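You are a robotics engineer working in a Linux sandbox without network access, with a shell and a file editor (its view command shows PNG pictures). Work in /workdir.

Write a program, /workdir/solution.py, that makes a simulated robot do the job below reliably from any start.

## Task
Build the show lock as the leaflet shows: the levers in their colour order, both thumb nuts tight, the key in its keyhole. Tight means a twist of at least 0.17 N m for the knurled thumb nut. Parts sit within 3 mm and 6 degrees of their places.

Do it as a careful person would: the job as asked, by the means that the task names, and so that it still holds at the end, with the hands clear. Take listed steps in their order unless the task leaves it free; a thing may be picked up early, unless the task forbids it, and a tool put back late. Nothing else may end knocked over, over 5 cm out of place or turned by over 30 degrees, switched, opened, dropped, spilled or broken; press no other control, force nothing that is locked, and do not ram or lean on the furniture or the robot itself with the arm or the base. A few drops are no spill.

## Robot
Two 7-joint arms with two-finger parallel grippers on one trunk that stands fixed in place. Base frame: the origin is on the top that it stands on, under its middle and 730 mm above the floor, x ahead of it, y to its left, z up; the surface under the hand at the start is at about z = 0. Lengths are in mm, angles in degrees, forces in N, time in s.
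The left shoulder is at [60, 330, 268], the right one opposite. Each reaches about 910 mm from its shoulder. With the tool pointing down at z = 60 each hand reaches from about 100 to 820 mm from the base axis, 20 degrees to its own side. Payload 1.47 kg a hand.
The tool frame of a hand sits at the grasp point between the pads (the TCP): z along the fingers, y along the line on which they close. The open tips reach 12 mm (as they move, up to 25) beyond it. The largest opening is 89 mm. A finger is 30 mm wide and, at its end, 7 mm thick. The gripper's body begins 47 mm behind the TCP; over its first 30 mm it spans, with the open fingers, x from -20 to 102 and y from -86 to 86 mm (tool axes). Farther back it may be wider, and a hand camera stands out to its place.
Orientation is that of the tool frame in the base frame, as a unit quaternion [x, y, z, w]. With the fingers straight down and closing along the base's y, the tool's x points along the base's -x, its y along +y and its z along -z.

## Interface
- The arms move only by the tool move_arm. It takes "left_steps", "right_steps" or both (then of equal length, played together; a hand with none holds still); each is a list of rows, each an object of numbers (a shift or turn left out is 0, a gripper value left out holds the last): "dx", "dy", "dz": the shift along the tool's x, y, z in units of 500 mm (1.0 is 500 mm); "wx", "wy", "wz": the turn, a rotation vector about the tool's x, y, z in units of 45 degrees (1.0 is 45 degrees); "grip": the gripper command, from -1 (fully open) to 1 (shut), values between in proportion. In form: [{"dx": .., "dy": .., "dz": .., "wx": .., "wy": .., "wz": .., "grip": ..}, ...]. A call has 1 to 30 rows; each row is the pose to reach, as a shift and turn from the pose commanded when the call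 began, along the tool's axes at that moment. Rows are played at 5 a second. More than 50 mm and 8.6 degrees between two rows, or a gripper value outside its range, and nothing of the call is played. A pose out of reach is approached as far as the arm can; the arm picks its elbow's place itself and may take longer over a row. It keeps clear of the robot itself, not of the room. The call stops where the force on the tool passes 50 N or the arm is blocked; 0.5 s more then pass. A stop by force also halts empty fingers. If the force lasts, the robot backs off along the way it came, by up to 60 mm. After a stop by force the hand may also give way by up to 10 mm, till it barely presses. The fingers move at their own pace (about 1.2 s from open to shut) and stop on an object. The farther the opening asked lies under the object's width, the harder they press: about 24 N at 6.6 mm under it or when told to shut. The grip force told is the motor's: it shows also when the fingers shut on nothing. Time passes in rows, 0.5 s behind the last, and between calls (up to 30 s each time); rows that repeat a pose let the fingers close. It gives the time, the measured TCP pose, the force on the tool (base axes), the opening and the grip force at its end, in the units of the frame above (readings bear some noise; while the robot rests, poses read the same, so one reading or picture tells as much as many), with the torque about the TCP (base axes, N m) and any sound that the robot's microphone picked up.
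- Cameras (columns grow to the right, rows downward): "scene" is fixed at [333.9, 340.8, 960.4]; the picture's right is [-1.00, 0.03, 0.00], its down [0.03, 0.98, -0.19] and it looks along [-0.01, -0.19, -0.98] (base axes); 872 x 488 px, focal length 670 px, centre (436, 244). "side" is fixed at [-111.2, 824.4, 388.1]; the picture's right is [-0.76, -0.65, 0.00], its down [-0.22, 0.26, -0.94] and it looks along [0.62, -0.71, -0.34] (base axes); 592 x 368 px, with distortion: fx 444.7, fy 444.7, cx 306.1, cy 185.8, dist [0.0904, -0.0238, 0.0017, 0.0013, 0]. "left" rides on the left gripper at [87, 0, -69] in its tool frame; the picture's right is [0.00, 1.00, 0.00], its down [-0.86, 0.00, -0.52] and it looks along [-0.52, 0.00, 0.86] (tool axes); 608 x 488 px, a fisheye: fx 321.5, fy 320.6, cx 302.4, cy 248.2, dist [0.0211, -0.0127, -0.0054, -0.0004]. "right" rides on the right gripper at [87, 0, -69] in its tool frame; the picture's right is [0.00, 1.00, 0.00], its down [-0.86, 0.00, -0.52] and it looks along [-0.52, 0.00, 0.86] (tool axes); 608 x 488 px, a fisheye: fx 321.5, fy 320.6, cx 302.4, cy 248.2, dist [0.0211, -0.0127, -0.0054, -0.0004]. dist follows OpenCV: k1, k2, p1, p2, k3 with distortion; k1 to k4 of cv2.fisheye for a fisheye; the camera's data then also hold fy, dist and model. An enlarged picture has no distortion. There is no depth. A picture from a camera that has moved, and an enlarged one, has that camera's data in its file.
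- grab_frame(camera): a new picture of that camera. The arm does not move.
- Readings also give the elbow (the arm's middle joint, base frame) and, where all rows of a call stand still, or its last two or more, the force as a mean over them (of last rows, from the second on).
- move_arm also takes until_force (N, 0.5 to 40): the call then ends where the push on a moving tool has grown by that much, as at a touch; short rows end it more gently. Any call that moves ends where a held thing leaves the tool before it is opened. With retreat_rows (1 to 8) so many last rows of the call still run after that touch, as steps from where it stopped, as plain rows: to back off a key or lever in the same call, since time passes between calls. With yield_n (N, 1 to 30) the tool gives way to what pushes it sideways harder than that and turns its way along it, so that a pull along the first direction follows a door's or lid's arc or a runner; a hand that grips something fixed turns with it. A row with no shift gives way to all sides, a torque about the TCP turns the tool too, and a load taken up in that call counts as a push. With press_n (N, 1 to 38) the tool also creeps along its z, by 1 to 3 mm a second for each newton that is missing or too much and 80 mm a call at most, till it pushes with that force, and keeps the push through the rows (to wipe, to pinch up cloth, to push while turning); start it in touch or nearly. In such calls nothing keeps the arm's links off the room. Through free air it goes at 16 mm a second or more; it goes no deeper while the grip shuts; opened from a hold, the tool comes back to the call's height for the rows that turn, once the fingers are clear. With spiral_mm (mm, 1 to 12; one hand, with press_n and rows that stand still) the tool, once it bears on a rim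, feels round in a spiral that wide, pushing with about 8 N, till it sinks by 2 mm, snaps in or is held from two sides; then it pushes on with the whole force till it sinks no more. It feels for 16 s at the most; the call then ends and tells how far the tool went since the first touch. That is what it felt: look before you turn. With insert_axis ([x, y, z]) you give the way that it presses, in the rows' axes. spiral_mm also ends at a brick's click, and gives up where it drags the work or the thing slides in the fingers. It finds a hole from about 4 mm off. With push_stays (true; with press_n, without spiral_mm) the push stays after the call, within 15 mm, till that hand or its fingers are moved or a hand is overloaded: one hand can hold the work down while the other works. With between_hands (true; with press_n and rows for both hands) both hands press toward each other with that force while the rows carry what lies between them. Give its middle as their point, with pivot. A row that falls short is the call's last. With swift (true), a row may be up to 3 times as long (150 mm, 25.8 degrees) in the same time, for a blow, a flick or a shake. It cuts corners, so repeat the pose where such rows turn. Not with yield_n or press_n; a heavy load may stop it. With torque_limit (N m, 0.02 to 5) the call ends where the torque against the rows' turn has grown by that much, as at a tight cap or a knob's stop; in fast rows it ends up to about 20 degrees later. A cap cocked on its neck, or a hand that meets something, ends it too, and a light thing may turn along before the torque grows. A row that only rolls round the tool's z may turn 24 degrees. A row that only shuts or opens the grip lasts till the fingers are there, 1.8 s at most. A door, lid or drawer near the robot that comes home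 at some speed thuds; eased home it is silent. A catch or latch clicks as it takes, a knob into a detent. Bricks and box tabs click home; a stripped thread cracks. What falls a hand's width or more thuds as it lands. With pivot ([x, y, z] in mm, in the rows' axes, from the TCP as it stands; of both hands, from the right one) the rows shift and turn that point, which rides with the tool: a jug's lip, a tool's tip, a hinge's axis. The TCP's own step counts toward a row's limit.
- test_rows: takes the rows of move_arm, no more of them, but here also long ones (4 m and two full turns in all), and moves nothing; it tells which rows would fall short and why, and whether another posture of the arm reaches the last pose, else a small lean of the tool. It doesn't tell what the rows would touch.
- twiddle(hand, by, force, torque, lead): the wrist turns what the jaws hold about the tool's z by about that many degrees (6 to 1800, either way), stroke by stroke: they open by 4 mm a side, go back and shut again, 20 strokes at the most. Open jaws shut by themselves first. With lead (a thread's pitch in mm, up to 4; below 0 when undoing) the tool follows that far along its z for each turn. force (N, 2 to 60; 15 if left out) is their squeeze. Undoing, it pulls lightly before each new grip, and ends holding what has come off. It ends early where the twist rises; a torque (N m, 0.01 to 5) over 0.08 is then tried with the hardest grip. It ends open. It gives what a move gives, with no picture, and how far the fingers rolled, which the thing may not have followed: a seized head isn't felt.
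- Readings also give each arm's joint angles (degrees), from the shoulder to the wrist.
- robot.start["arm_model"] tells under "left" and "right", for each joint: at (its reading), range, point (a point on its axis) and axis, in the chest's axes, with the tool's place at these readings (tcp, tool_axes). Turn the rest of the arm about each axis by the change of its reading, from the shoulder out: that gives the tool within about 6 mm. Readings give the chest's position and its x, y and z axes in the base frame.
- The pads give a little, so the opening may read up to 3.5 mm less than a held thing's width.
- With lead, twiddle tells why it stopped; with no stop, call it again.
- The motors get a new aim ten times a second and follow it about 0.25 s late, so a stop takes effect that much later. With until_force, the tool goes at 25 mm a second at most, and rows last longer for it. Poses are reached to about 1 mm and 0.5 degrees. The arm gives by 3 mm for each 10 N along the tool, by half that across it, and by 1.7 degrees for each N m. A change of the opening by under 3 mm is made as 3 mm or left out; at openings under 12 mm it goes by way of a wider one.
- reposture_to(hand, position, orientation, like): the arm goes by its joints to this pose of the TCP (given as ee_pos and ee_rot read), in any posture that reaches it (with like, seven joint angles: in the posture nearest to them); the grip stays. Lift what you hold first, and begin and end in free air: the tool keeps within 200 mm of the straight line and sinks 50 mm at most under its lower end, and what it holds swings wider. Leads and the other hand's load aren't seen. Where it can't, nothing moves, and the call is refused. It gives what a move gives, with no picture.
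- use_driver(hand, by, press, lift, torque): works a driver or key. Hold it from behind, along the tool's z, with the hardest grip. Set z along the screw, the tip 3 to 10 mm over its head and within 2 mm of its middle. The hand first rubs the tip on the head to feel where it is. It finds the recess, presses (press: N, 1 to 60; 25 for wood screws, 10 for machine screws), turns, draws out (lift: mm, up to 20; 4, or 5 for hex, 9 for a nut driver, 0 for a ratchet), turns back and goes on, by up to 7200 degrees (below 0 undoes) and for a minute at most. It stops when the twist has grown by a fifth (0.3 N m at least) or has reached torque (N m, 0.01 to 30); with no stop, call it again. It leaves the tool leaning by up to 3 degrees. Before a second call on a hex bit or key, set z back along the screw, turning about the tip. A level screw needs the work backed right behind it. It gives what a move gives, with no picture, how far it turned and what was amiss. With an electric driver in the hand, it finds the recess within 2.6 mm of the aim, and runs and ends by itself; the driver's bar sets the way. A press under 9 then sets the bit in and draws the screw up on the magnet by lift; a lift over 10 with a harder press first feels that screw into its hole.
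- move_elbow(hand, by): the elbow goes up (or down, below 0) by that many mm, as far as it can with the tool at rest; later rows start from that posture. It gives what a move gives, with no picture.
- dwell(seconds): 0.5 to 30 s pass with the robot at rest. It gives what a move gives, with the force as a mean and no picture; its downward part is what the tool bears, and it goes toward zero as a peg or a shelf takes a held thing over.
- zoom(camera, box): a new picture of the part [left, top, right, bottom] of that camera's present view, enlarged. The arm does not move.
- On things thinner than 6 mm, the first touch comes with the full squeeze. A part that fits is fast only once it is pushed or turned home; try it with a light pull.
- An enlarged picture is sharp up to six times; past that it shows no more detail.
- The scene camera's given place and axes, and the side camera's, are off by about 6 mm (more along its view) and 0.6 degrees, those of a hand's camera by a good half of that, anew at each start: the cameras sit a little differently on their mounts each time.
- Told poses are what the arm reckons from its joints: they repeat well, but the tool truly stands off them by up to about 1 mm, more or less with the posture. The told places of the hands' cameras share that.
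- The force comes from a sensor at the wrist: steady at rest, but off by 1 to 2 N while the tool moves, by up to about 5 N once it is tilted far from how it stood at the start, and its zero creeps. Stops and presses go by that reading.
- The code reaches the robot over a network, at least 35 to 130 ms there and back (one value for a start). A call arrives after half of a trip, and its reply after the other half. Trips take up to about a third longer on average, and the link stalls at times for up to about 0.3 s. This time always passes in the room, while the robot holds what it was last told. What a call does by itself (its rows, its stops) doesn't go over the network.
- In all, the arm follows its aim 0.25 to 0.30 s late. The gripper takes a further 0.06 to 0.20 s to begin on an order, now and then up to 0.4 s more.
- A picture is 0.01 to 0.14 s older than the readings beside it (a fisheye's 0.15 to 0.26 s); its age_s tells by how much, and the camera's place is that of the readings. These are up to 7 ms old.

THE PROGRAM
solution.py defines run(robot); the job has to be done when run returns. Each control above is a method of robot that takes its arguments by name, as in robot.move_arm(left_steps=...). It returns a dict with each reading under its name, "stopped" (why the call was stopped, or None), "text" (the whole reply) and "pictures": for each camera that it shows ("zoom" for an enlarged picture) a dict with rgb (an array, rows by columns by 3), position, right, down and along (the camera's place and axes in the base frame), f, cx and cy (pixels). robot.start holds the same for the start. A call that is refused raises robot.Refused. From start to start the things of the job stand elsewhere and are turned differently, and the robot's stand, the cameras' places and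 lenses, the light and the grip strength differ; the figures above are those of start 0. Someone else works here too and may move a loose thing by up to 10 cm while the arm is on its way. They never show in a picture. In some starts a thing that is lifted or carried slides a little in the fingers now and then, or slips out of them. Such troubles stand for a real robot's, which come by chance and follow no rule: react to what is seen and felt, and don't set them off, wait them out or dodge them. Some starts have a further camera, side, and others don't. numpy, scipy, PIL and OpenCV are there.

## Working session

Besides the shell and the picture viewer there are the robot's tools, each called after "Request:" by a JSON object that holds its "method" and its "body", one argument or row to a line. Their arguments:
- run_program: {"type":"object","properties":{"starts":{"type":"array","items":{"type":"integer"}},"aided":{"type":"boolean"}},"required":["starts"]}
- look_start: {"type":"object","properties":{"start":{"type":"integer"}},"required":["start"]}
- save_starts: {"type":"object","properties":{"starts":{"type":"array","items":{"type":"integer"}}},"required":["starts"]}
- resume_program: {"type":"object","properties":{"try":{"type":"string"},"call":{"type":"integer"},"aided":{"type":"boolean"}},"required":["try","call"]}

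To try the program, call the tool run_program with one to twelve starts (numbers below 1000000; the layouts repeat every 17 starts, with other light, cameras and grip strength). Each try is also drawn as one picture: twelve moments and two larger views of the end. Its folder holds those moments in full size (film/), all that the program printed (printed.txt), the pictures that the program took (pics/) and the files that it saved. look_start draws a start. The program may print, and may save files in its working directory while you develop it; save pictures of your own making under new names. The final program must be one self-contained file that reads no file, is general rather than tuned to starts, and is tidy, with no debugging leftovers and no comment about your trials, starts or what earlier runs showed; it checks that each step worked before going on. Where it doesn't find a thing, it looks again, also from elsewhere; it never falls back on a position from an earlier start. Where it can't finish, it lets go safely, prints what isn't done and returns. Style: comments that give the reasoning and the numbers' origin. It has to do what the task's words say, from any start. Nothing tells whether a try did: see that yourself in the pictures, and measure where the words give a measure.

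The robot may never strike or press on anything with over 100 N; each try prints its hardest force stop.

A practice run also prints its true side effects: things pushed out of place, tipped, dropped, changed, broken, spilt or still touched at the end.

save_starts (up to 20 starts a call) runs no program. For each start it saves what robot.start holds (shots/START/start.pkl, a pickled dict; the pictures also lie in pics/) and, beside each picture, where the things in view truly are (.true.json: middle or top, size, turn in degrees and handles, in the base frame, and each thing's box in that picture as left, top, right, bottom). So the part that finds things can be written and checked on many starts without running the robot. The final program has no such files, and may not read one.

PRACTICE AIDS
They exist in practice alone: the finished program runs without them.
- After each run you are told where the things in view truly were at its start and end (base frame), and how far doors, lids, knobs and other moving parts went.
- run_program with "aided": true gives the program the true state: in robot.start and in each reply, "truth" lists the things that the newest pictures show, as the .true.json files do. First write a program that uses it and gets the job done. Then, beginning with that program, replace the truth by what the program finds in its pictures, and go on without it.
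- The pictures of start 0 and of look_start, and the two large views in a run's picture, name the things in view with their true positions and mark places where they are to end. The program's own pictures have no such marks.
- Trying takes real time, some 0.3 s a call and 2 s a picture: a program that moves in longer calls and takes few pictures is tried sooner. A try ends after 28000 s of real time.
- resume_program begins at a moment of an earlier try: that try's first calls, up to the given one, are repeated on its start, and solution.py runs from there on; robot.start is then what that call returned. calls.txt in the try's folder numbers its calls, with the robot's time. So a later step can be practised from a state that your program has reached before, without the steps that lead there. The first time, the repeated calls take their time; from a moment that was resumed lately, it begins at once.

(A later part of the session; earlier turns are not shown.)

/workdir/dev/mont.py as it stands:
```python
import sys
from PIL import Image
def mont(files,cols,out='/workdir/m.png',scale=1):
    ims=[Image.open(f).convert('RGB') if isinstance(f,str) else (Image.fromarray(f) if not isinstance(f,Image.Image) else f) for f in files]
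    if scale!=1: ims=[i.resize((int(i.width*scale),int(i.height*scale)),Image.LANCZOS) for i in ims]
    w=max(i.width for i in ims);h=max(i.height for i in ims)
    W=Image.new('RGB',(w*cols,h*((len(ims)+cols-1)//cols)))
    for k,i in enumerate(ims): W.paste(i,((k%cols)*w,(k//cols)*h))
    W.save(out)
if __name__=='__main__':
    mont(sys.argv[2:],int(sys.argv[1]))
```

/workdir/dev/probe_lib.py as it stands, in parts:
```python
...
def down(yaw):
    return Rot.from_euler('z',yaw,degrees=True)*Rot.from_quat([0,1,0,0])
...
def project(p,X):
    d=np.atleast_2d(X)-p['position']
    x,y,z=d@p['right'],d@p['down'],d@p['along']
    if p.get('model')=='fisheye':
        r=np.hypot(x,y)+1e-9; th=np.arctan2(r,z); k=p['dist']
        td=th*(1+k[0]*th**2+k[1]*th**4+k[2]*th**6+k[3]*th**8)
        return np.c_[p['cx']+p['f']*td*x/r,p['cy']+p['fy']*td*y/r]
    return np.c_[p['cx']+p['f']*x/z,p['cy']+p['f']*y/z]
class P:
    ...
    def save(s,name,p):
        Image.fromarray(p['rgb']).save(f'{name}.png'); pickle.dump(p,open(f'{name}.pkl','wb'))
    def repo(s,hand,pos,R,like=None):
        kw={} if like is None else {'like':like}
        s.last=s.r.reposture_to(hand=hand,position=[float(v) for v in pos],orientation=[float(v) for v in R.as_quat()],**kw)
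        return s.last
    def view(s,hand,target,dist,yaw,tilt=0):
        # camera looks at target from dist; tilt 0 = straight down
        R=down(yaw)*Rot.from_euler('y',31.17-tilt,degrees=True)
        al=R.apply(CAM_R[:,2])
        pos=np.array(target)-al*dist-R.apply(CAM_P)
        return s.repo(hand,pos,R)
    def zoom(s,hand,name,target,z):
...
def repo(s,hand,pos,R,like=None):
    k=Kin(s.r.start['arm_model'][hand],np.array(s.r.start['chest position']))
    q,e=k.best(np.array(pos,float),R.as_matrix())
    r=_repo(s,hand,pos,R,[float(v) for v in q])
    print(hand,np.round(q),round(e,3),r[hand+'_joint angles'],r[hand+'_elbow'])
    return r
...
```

View /workdir/m0.png

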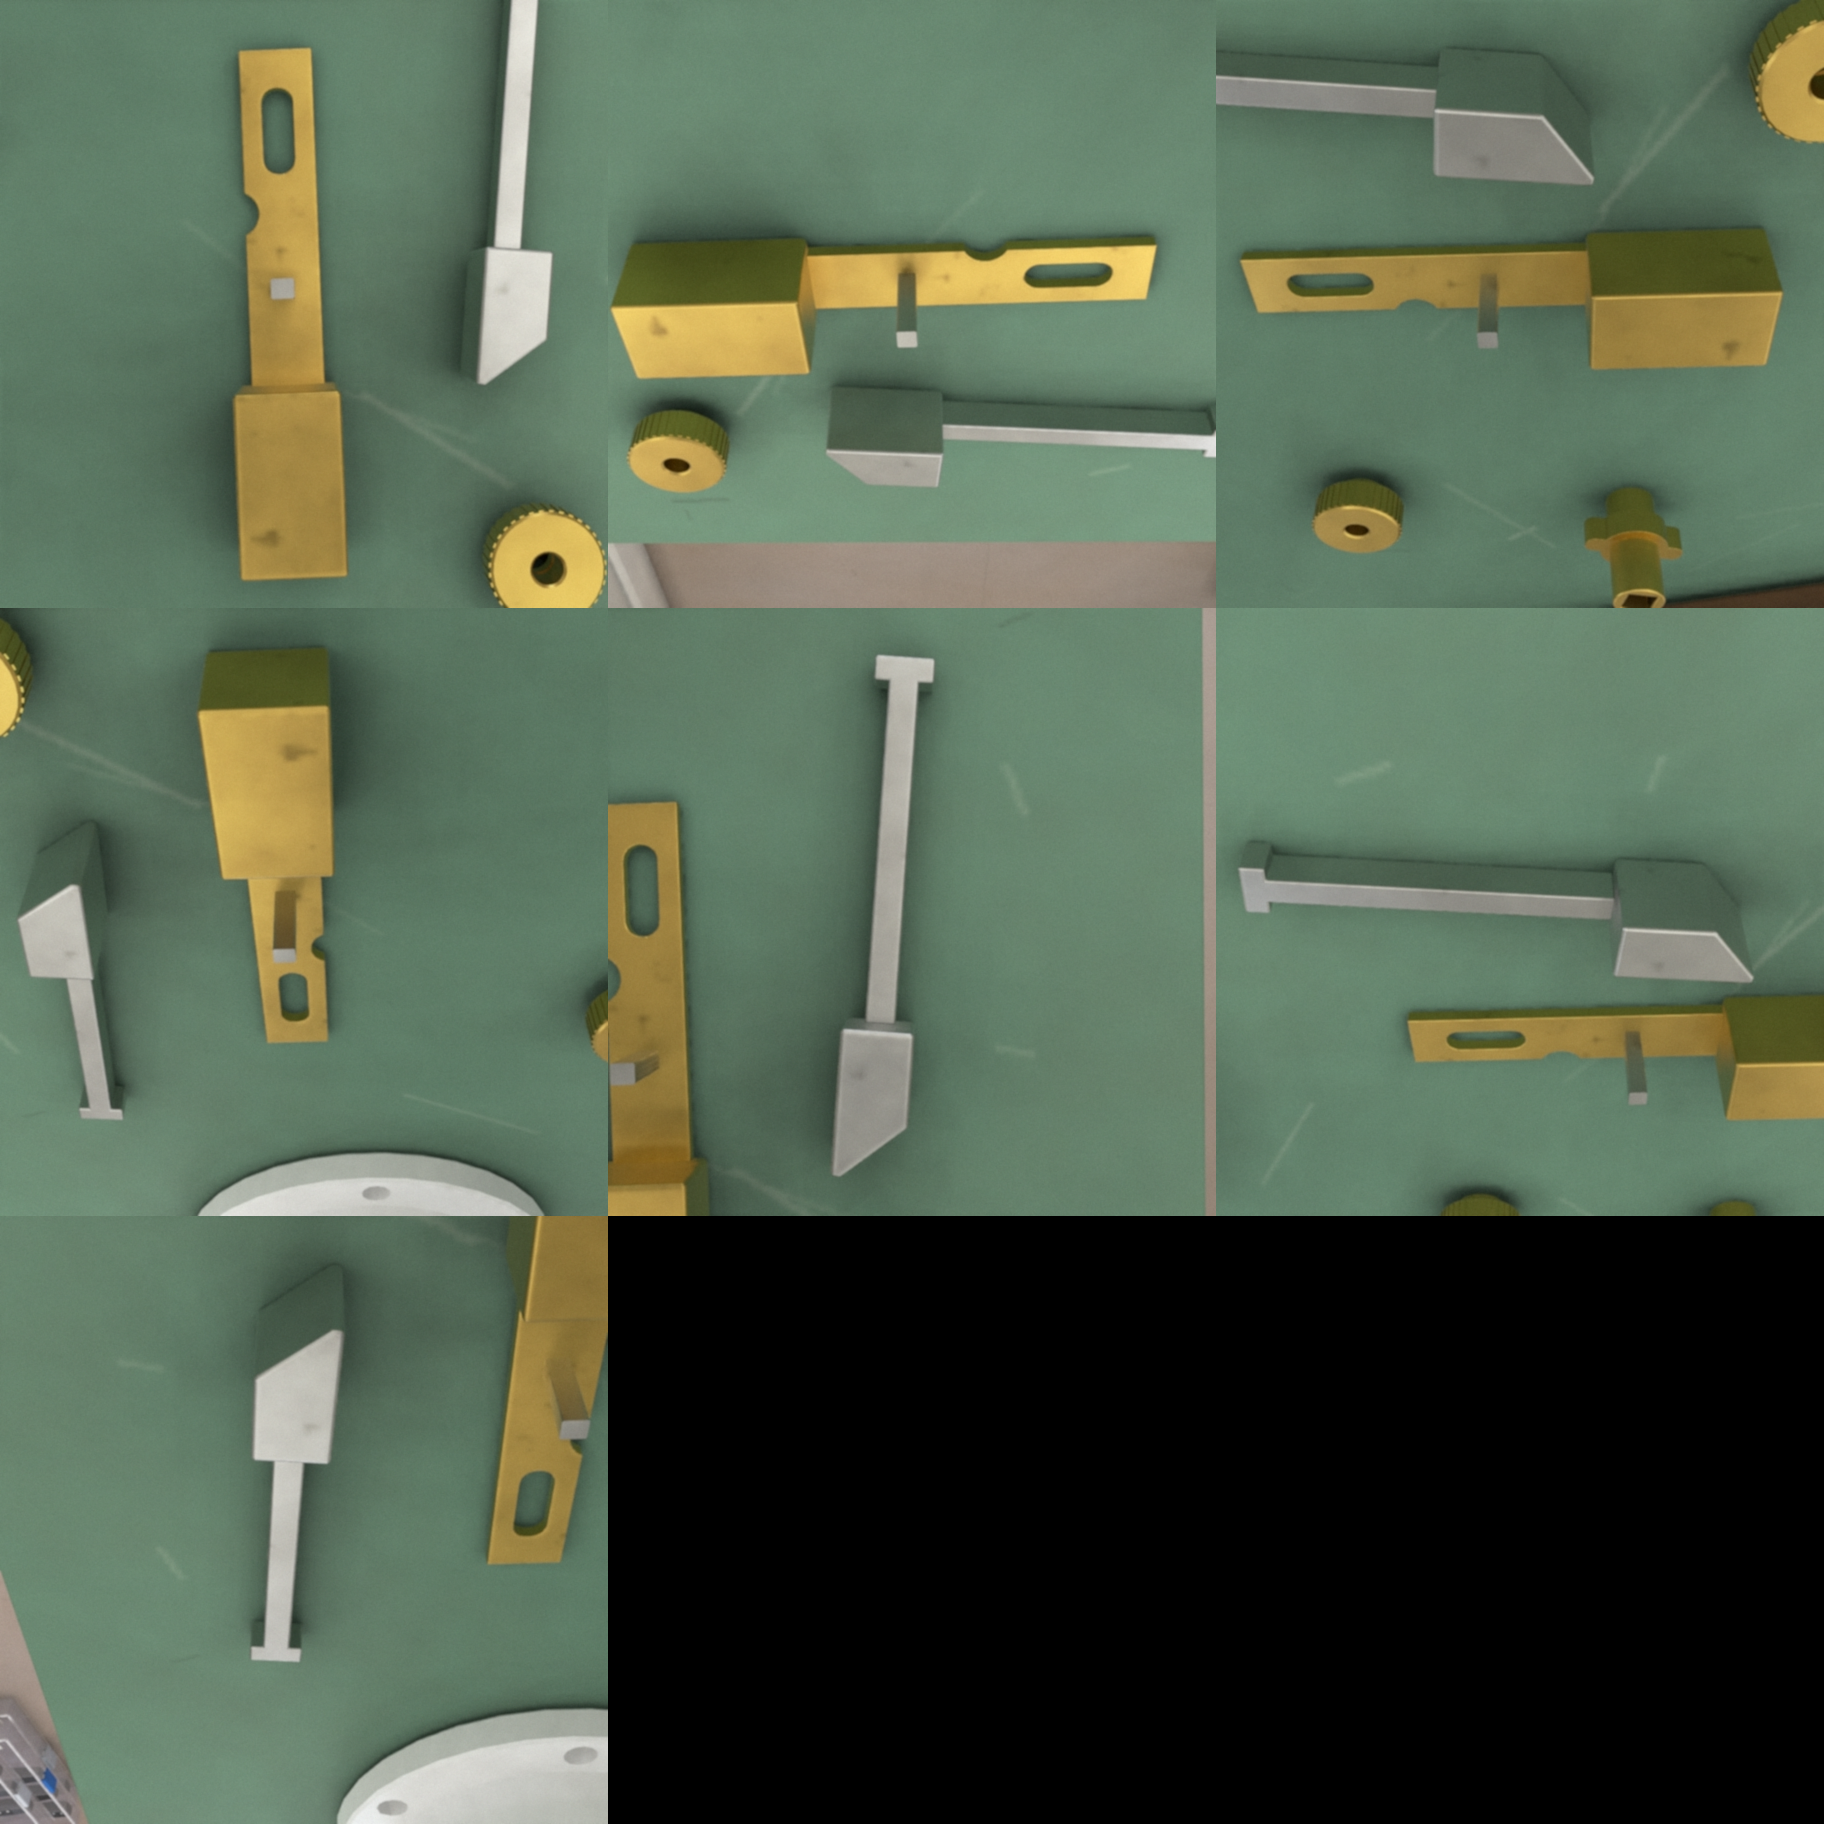

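View /workdir/m1.png

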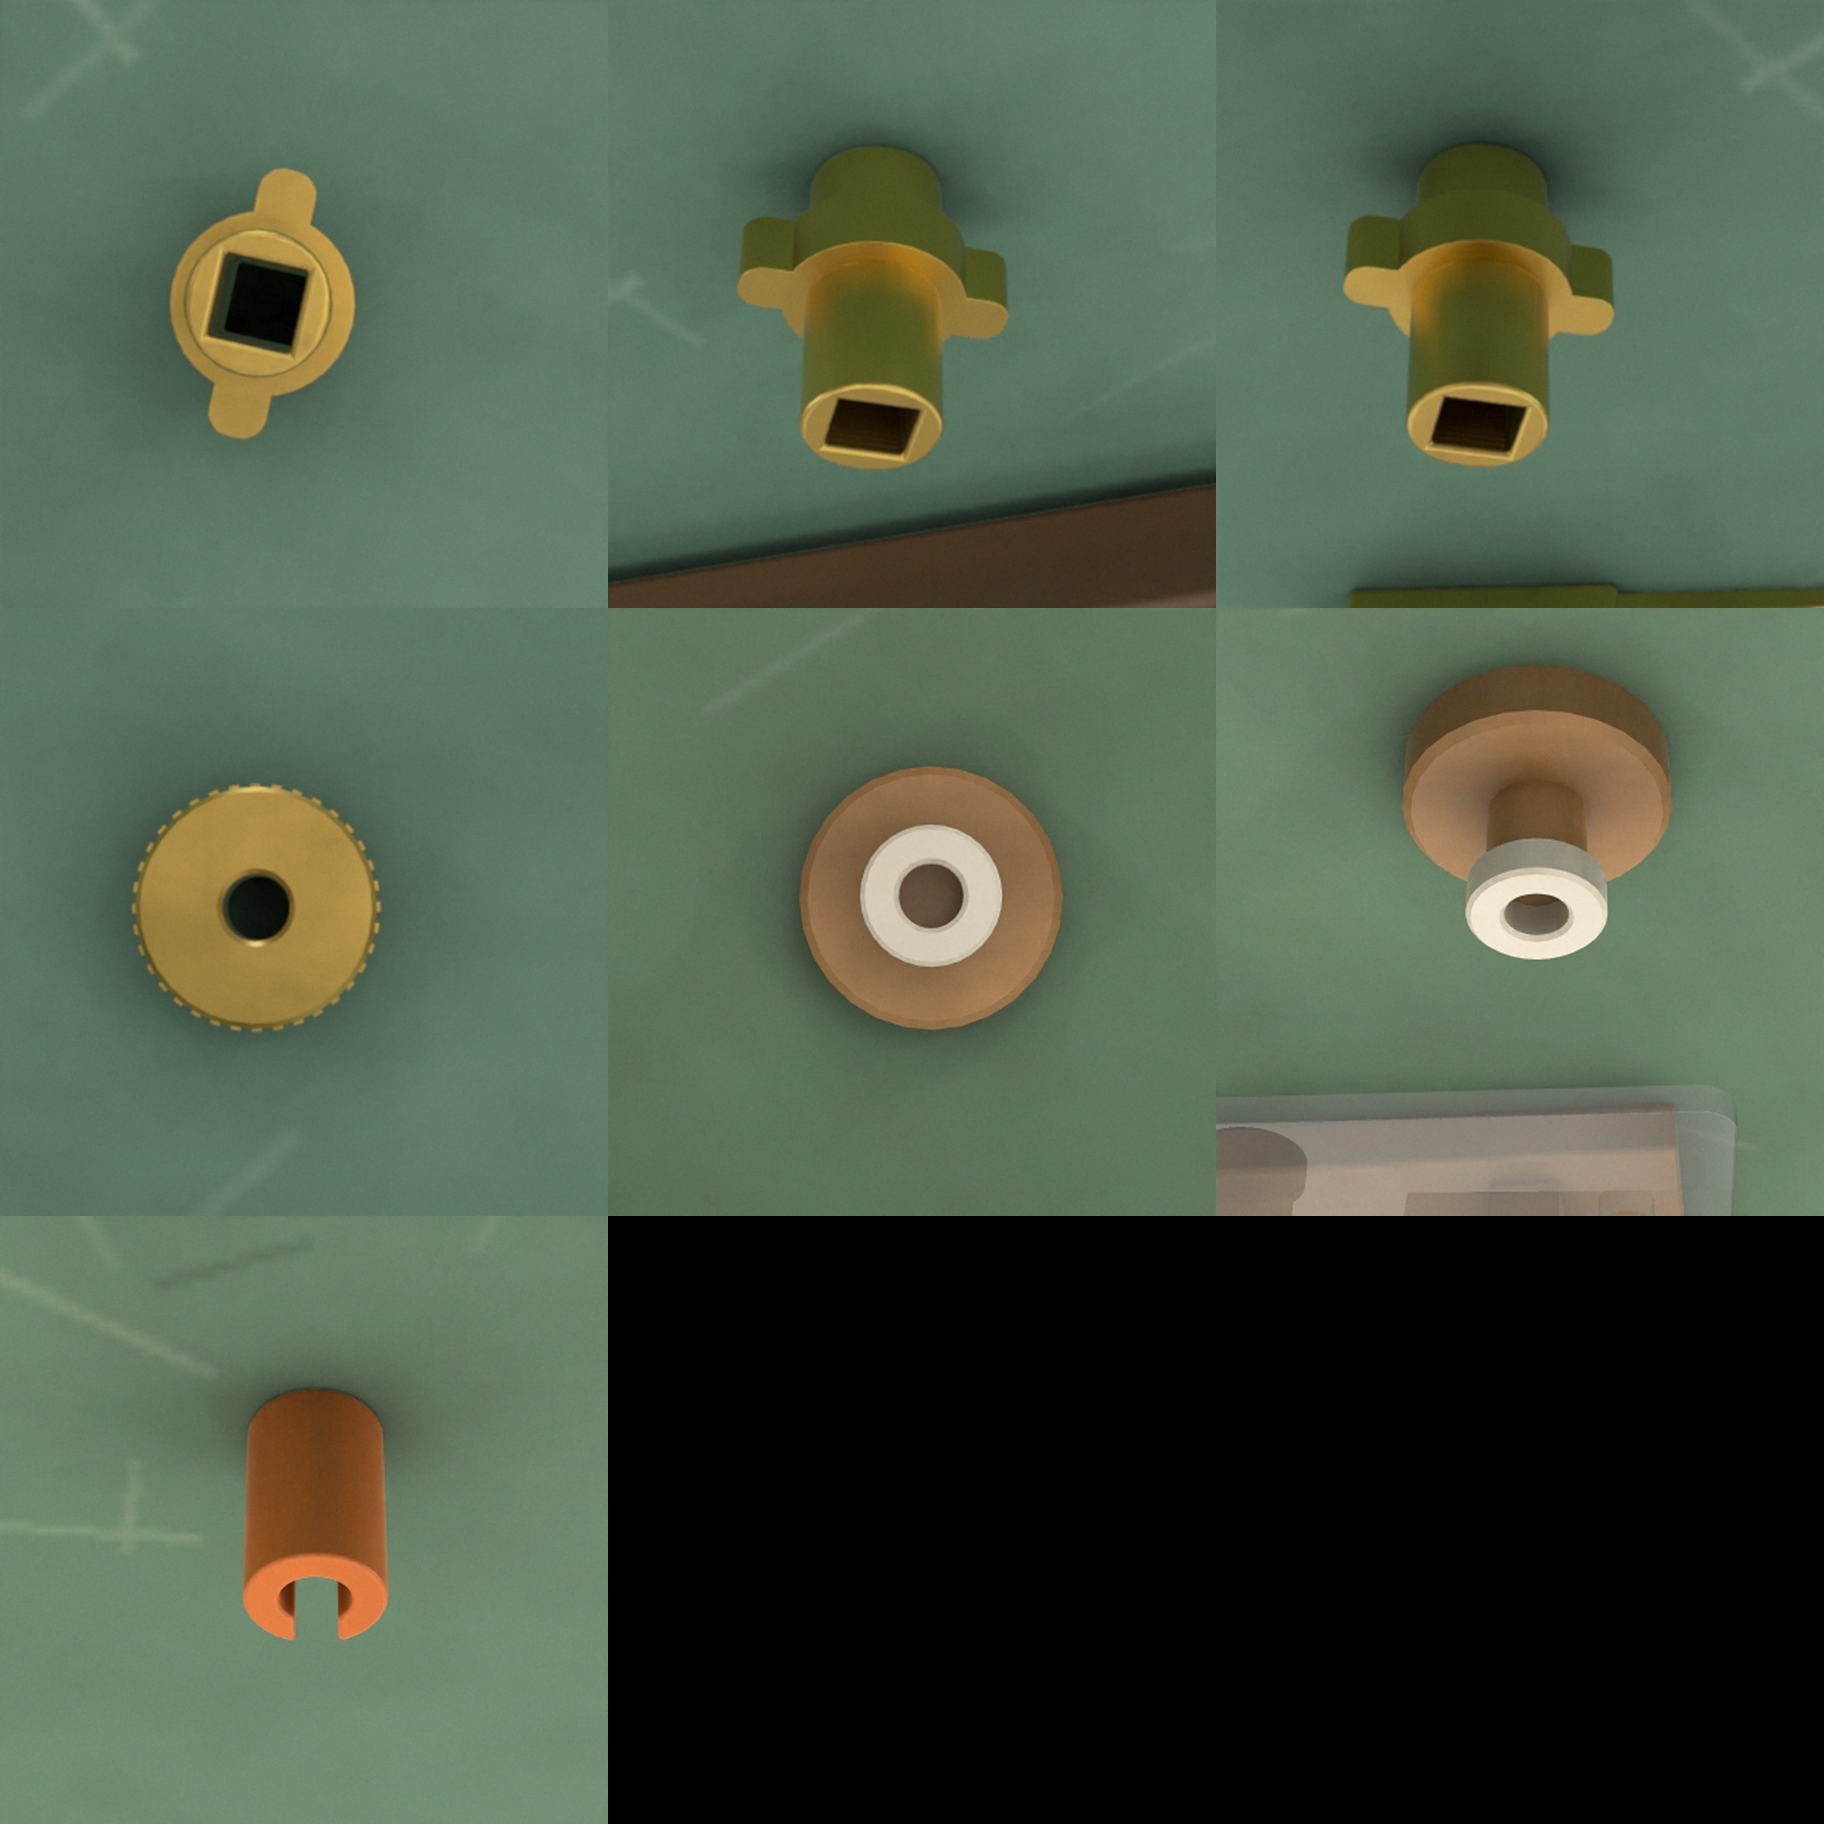

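```bash
cd /workdir/runs/004_start0; python3 - <<'E'
import sys; sys.path.insert(0,'/workdir/dev')
from mont import mont
mont('key_0 key_1 key_2 key_3 red_0 red_1 red_2 green_0 blue_0 purple_0 gold_0 cover_2'.replace(' ','.png ').__add__('.png').split(),4,'/workdir/m0.png',0.7)
from PIL import Image
mont([Image.open('leaf_0.png').rotate(180),Image.open('leaf_1.png').rotate(180),'cover_0.png','cover_1.png'],2,'/workdir/m1.png',1.2)
E
```

```text
(no output)
```

View /workdir/m0.png

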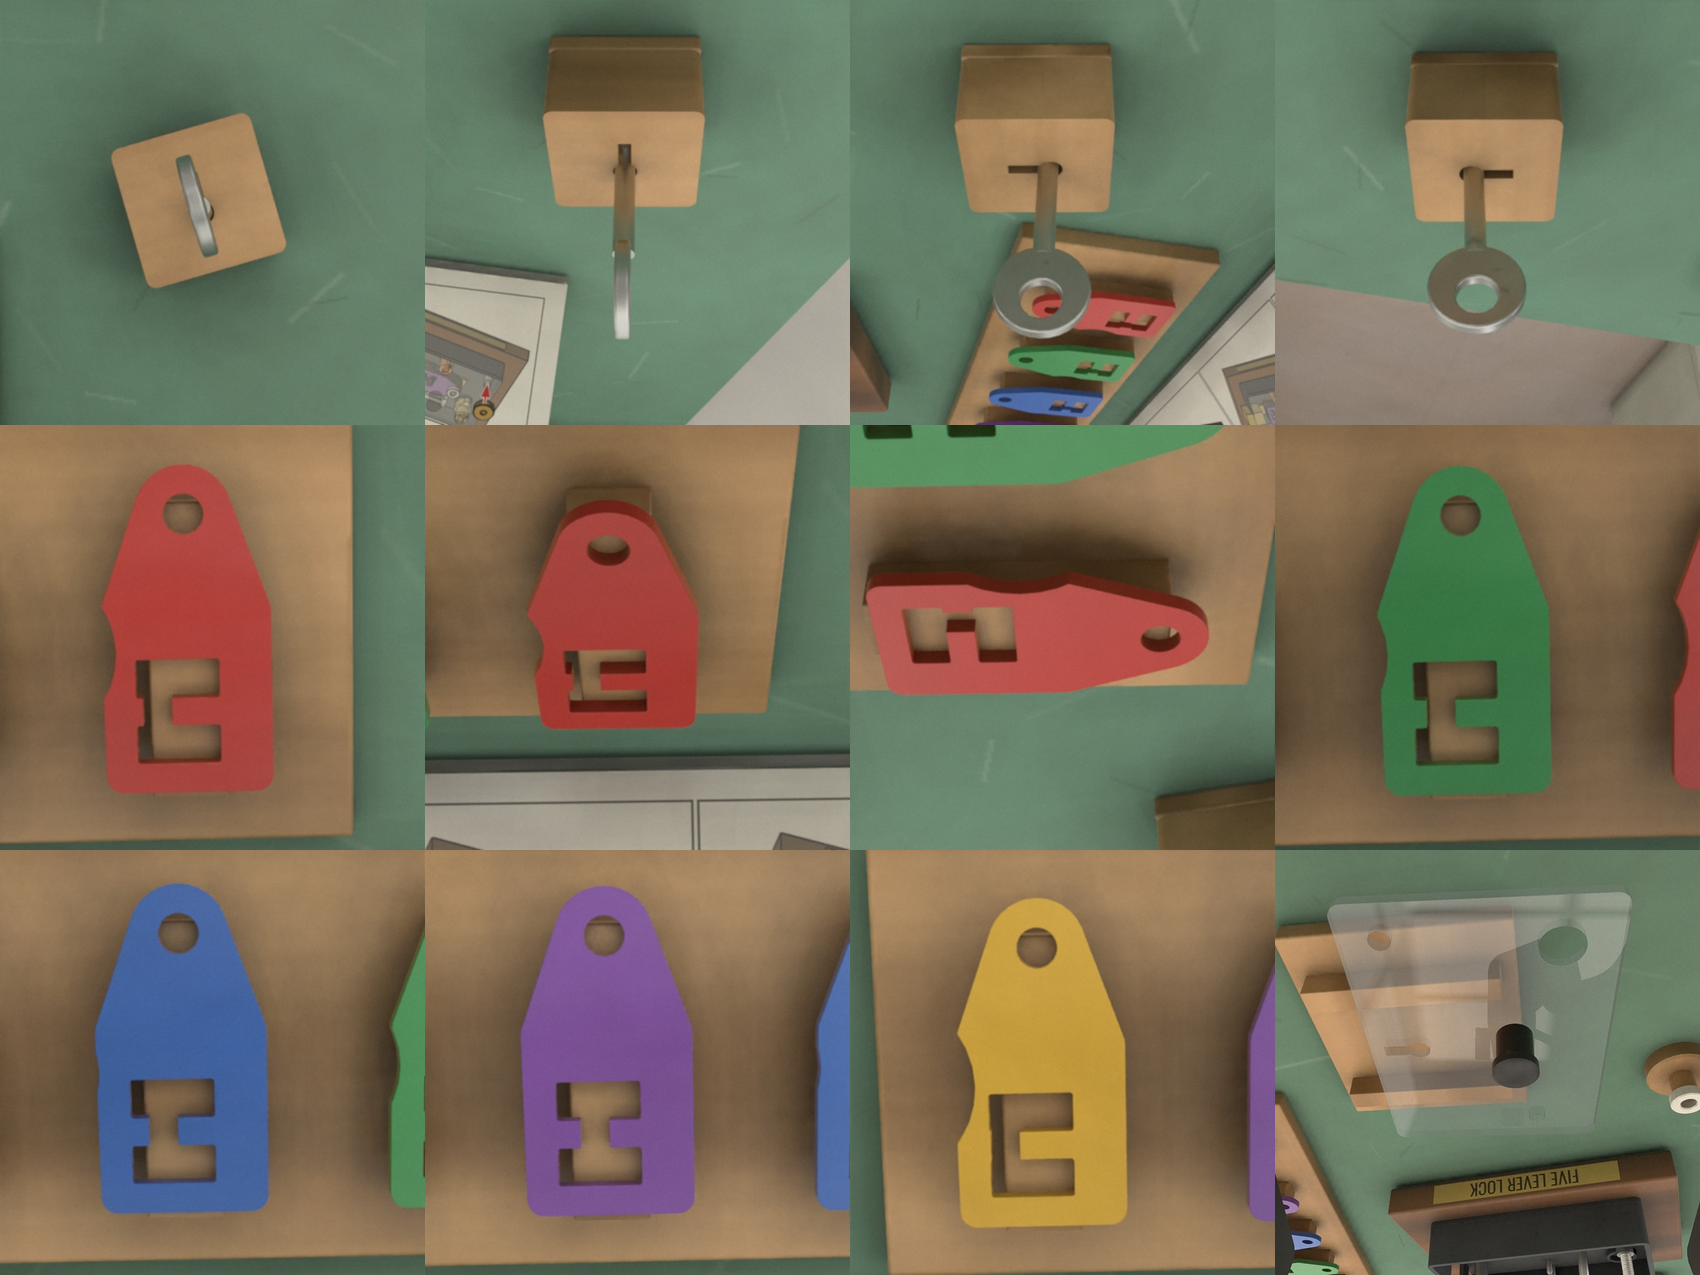

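View /workdir/m1.png

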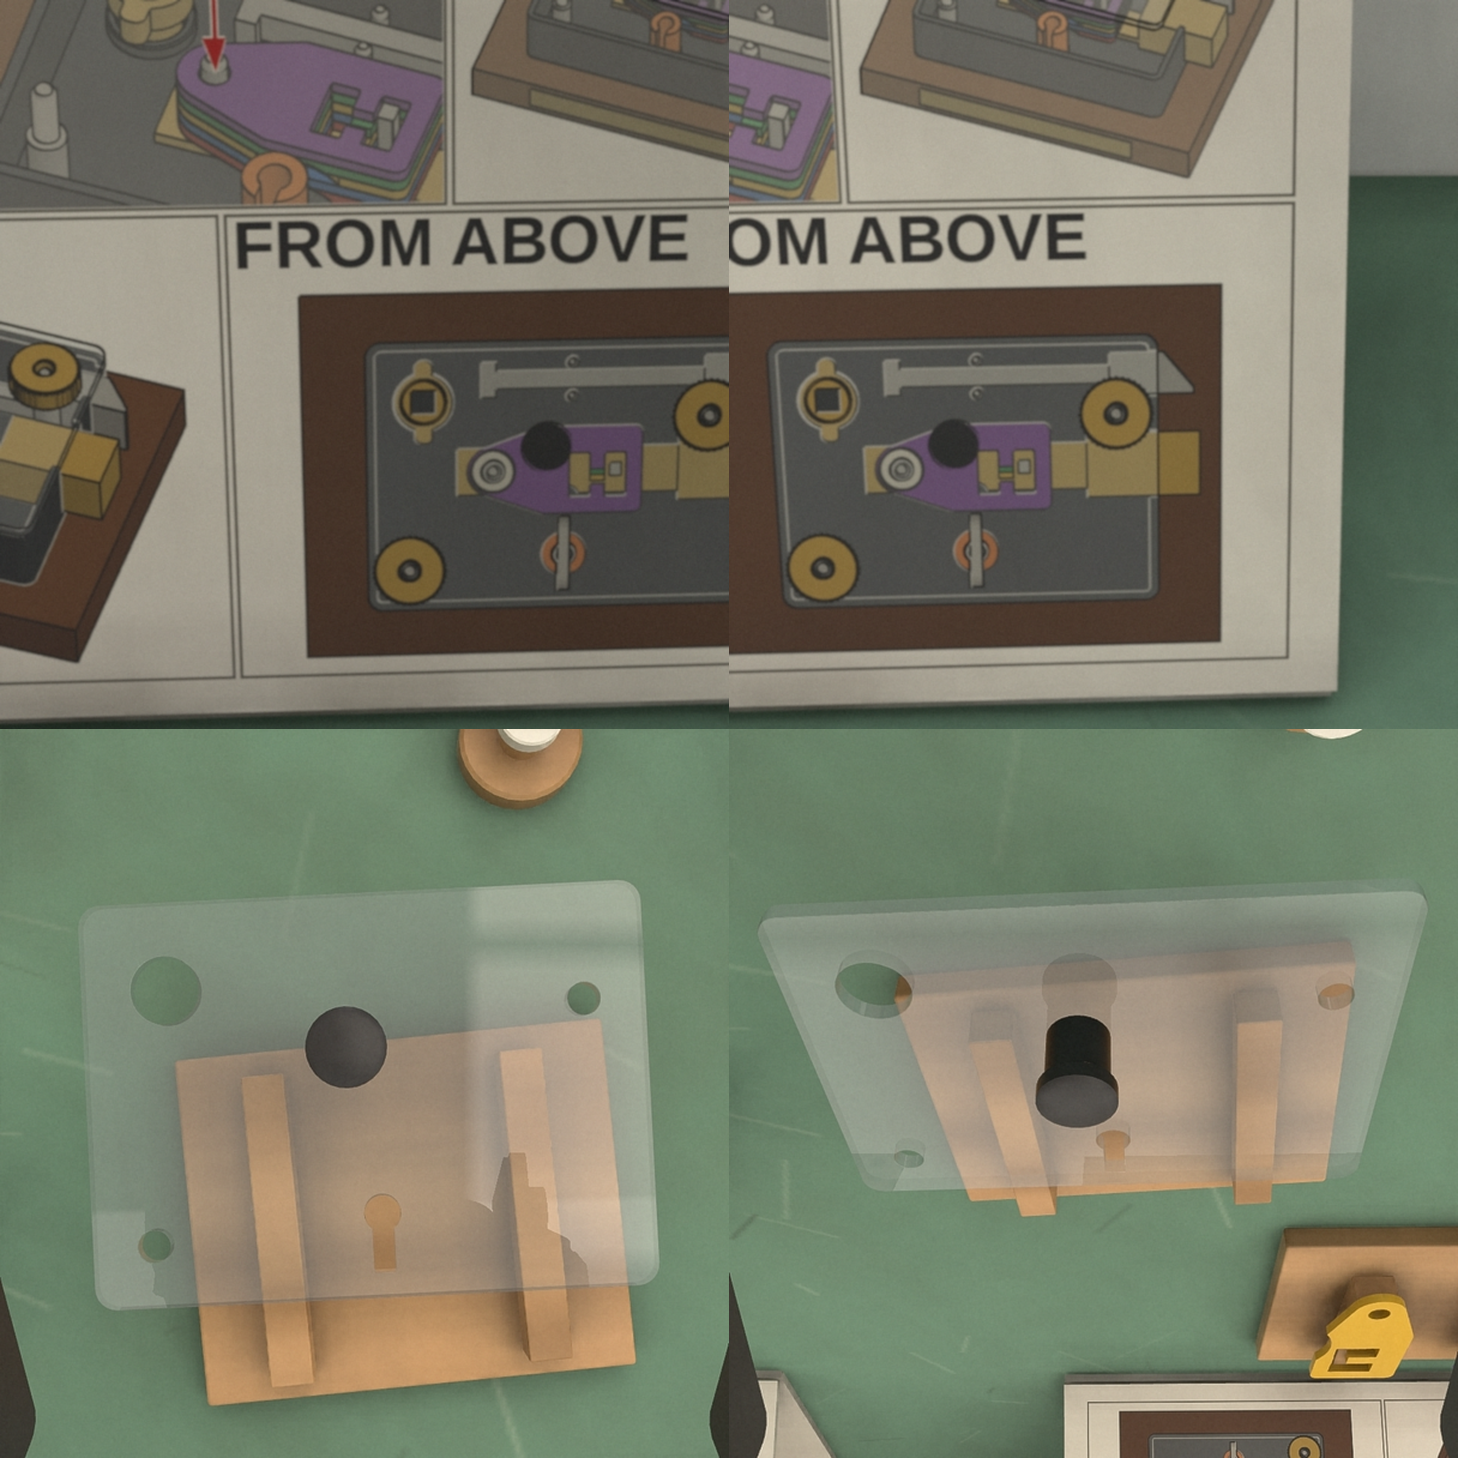

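```bash
cd /workdir
cat > dev/ortho.py <<'E'
import numpy as np,cv2,pickle
from scipy.spatial.transform import Rotation as Rot
def project(p,X):
    d=np.atleast_2d(X)-p['position']
    x,y,z=d@p['right'],d@p['down'],d@p['along']
    if p.get('model')=='fisheye':
        r=np.hypot(x,y)+1e-9; th=np.arctan2(r,z); k=p['dist']
        td=th*(1+k[0]*th**2+k[1]*th**4+k[2]*th**6+k[3]*th**8)
        return np.c_[p['cx']+p['f']*td*x/r,p['cy']+p['fy']*td*y/r]
    return np.c_[p['cx']+p['f']*x/z,p['cy']+p['f']*y/z]
def grid(im,x0,y1,s,step=5):
    im=im.copy(); h,w=im.shape[:2]
    for x in range(int(np.ceil(x0/step))*step,int(x0+w/s)+1,step):
        u=int(round((x-x0)*s-.5)); 
        if 0<=u<w:
            im[::4,u]=(255,255,0) if x%10==0 else (0,255,255)
            if x%10==0: cv2.putText(im,str(x),(u-10,12),0,0.45,(255,255,255),1)
    for y in range(int(np.ceil((y1-h/s)/step))*step,int(y1)+1,step):
        v=int(round((y1-y)*s-.5))
        if 0<=v<h:
            im[v,::4]=(255,255,0) if y%10==0 else (0,255,255)
            if y%10==0: cv2.putText(im,str(y),(0,v+4),0,0.45,(255,255,255),1)
    return im
def ortho(p,c,yaw,z,hx,hy,s):
    xs=(np.arange(int(2*hx*s))+.5)/s-hx; ys=hy-(np.arange(int(2*hy*s))+.5)/s
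    X,Y=np.meshgrid(xs,ys)
    P=Rot.from_euler('z',yaw,degrees=True).apply(np.c_[X.ravel(),Y.ravel(),0*X.ravel()])+[c[0],c[1],z]
    uv=project(p,P).astype(np.float32)-0.5
    return cv2.remap(p['rgb'],uv[:,0].reshape(X.shape),uv[:,1].reshape(X.shape),cv2.INTER_CUBIC)
E
python3 - <<'E'
import sys; sys.path.insert(0,'/workdir/dev')
from ortho import *
from PIL import Image
im=np.array(Image.open('/workdir/runs/004_start0/leaf_1.png').rotate(180))
im0=np.array(Image.open('/workdir/runs/004_start0/leaf_0.png').rotate(180))
# same plane seen twice: join by homography
sift=cv2.SIFT_create(); k0,d0=sift.detectAndCompute(im0,None); k1,d1=sift.detectAndCompute(im,None)
m=[a for a,b in cv2.BFMatcher().knnMatch(d0,d1,k=2) if a.distance<0.7*b.distance]
H,inl=cv2.findHomography(np.float32([k0[a.queryIdx].pt for a in m]),np.float32([k1[a.trainIdx].pt for a in m]),cv2.RANSAC,1.0);print(inl.sum())
L=cv2.perspectiveTransform(np.float32([[[299/1.2-.5,296/1.2-.5],[307/1.2-.5,657.5/1.2-.5]]]),H)[0]
src=np.float32([L[0],[(1221.5-729)/1.2-.5,284/1.2-.5],[(1221-729)/1.2-.5,641.5/1.2-.5],L[1]])
s=9
dst=np.float32([[(-85+90)*s,(65-62)*s],[(85+90)*s,(65-62)*s],[(85+90)*s,(65+62)*s],[(-85+90)*s,(65+62)*s]])-.5
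G=cv2.getPerspectiveTransform(src,dst)
a=cv2.warpPerspective(im,G,(180*s,130*s),flags=cv2.INTER_CUBIC); b=cv2.warpPerspective(im0,G@H,(180*s,130*s),flags=cv2.INTER_CUBIC)
a[:,:60*s]=b[:,:60*s]
a=np.clip(a*1.6,0,255).astype(np.uint8)
Image.fromarray(a).save('/workdir/dev/above.png')
Image.fromarray(grid(a,-90,65,s)).save('/workdir/m.png')
E
```

```text
142
```

View /workdir/m.png

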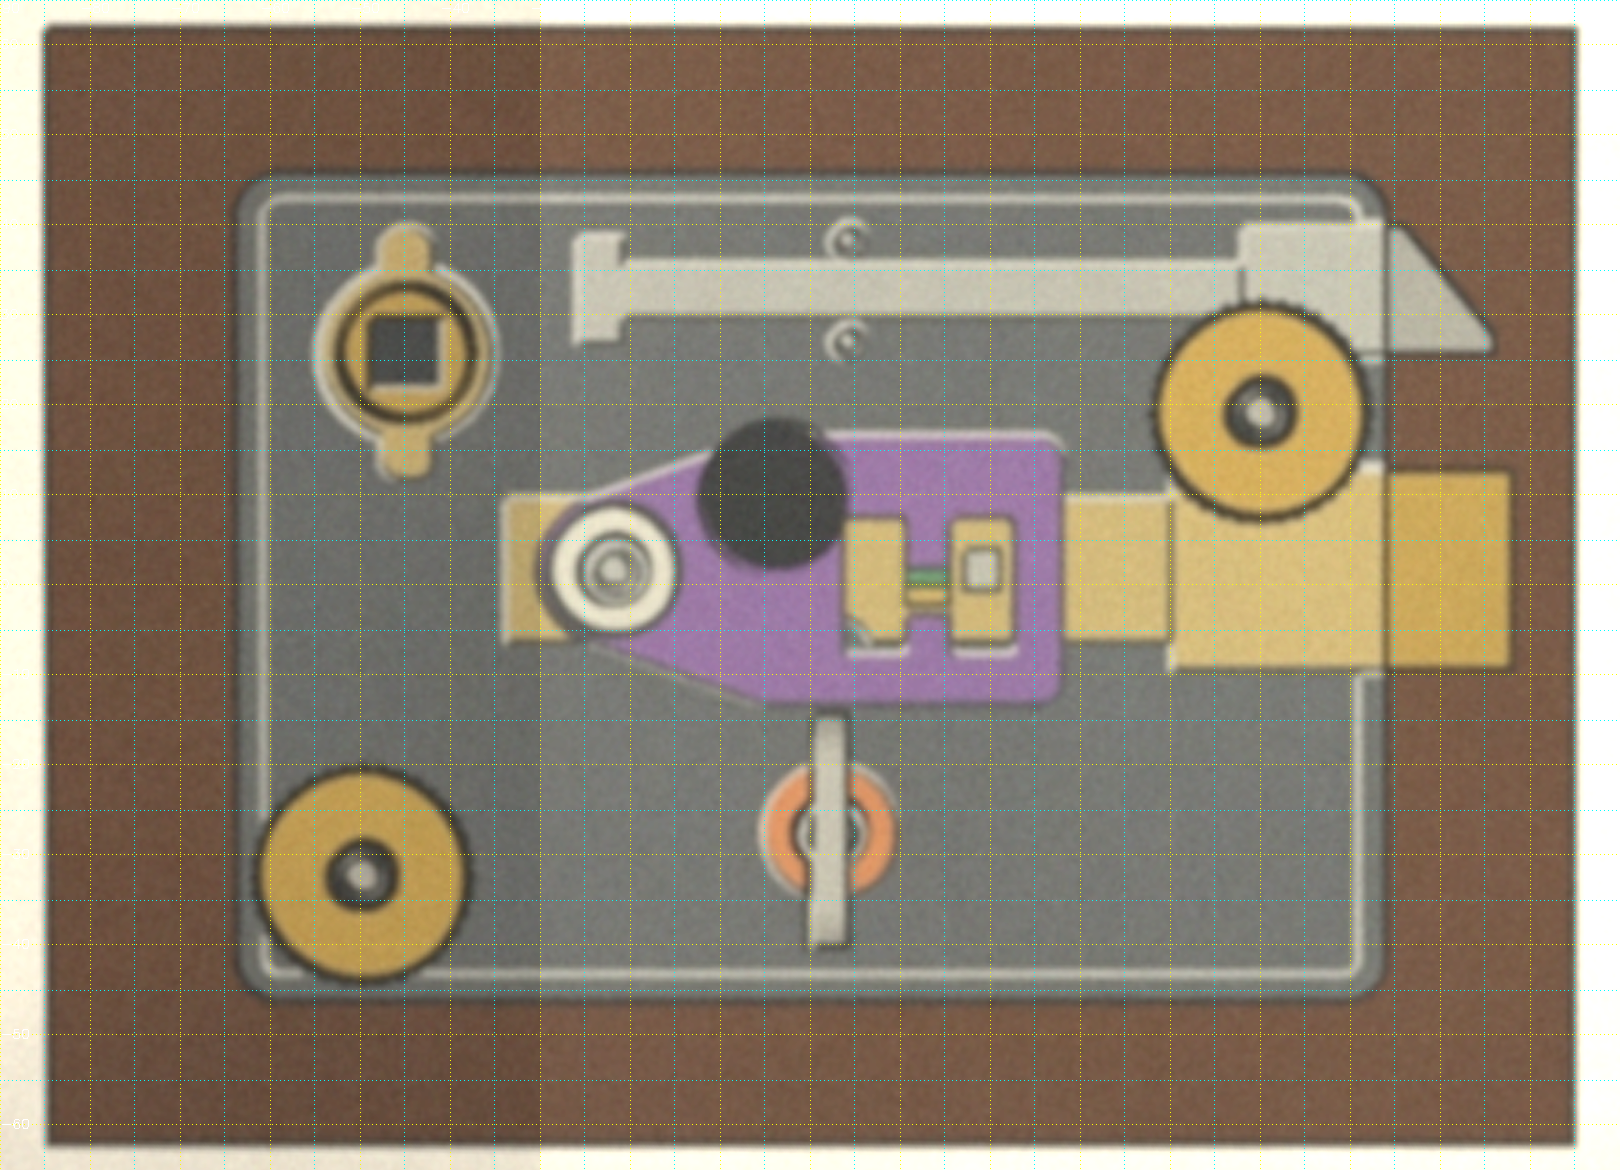

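```bash
cd /workdir
cat dev/probe_lib.py > solution.py; cat >> solution.py <<'E'
def rows(b,hand,pos,R,grip=None,n=None):
    l=b.last; p0=np.array(l[hand+'_ee_pos']); R0=Rot.from_quat(l[hand+'_ee_rot'])
    d=R0.inv().apply(np.array(pos)-p0); w=np.degrees((R0.inv()*R).as_rotvec())
    n=n or int(max(np.linalg.norm(d)/45,np.linalg.norm(w)/8))+1
    out=[]
    for i in range(1,n+1):
        r=dict(zip(('dx','dy','dz','wx','wy','wz'),map(float,np.r_[d/500,w/45]*i/n)))
        if grip is not None: r['grip']=grip
        out.append(r)
    return out
def run(robot):
    b=P(robot)
    b.repo('right',[300,-300,330],down(0))
    b.repo('left',[380,265,80],down(0))
    b.last=robot.move_arm(left_steps=rows(b,'left',[380,265,35],down(0)))
    for g in (-0.5,-0.2,0.1,0.3,0.5,0.7,0.9,1):
        b.last=robot.move_arm(left_steps=[{'grip':g}]*2)
        r=b.last=robot.move_arm(left_steps=[{'dz':i*1.0/500} for i in range(1,26)],until_force=3)
        print(g,r['left_finger_gap'],r['left_ee_pos'],r['left_wrist_force'],r['stopped'],r['time_s'])
        r=robot.dwell(seconds=0.5);b.last=r;print('   ',r['left_ee_pos'],r['left_wrist_force'])
        b.last=robot.move_arm(left_steps=rows(b,'left',[380,265,38],down(0)))
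    print(r['text'])
    b.last=robot.move_arm(left_steps=rows(b,'left',[330,200,300],down(90)))
    b.last=robot.move_arm(left_steps=[{'grip':0.33}]*2); print(b.last['text'])
    q,r=b.zoom('left','own',np.array([330,200,290]),2)
    c=np.array([330,200,310.])
    b.view('right',c,260,90,85); b.zoom('right','g_a',c,2.5)
    b.last=robot.move_arm(left_steps=rows(b,'left',[330,200,300],down(0)))
    b.zoom('right','g_b',c+[0,0,30],1.6)
    b.last=robot.move_arm(left_steps=rows(b,'left',[330,200,300],down(90)))
    b.zoom('right','g_c',c+[0,0,30],1.6)
    b.view('right',[0,0,150],400,180,80);b.save('post',robot.grab_frame(camera='right')['pictures']['right'])
    b.repo('right',[300,-300,330],down(0))
    b.repo('left',[300,380,150],down(0))
    for tgt in ([109,411,25],[137,380,25],[125,261,25],[172,300,25],[71,127,45],[90,72,40]):
        for tilt in (0,15,30):
            for yaw in (0,90,180,-90):
                a=np.arctan2(tgt[1]-330,tgt[0]-60)
                R=Rot.from_rotvec(np.radians(tilt)*np.array([-np.sin(a),np.cos(a),0]))*down(yaw+np.degrees(a))
                t=robot.test_rows(left_steps=rows(b,'left',np.array(tgt)+[0,0,60],R,n=1)+rows(b,'left',tgt,R,n=1))
                print(tgt,tilt,yaw,t['text'][:330].replace('\n',' | '))
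    print(t.keys())
E
```

```text
(no output)
```

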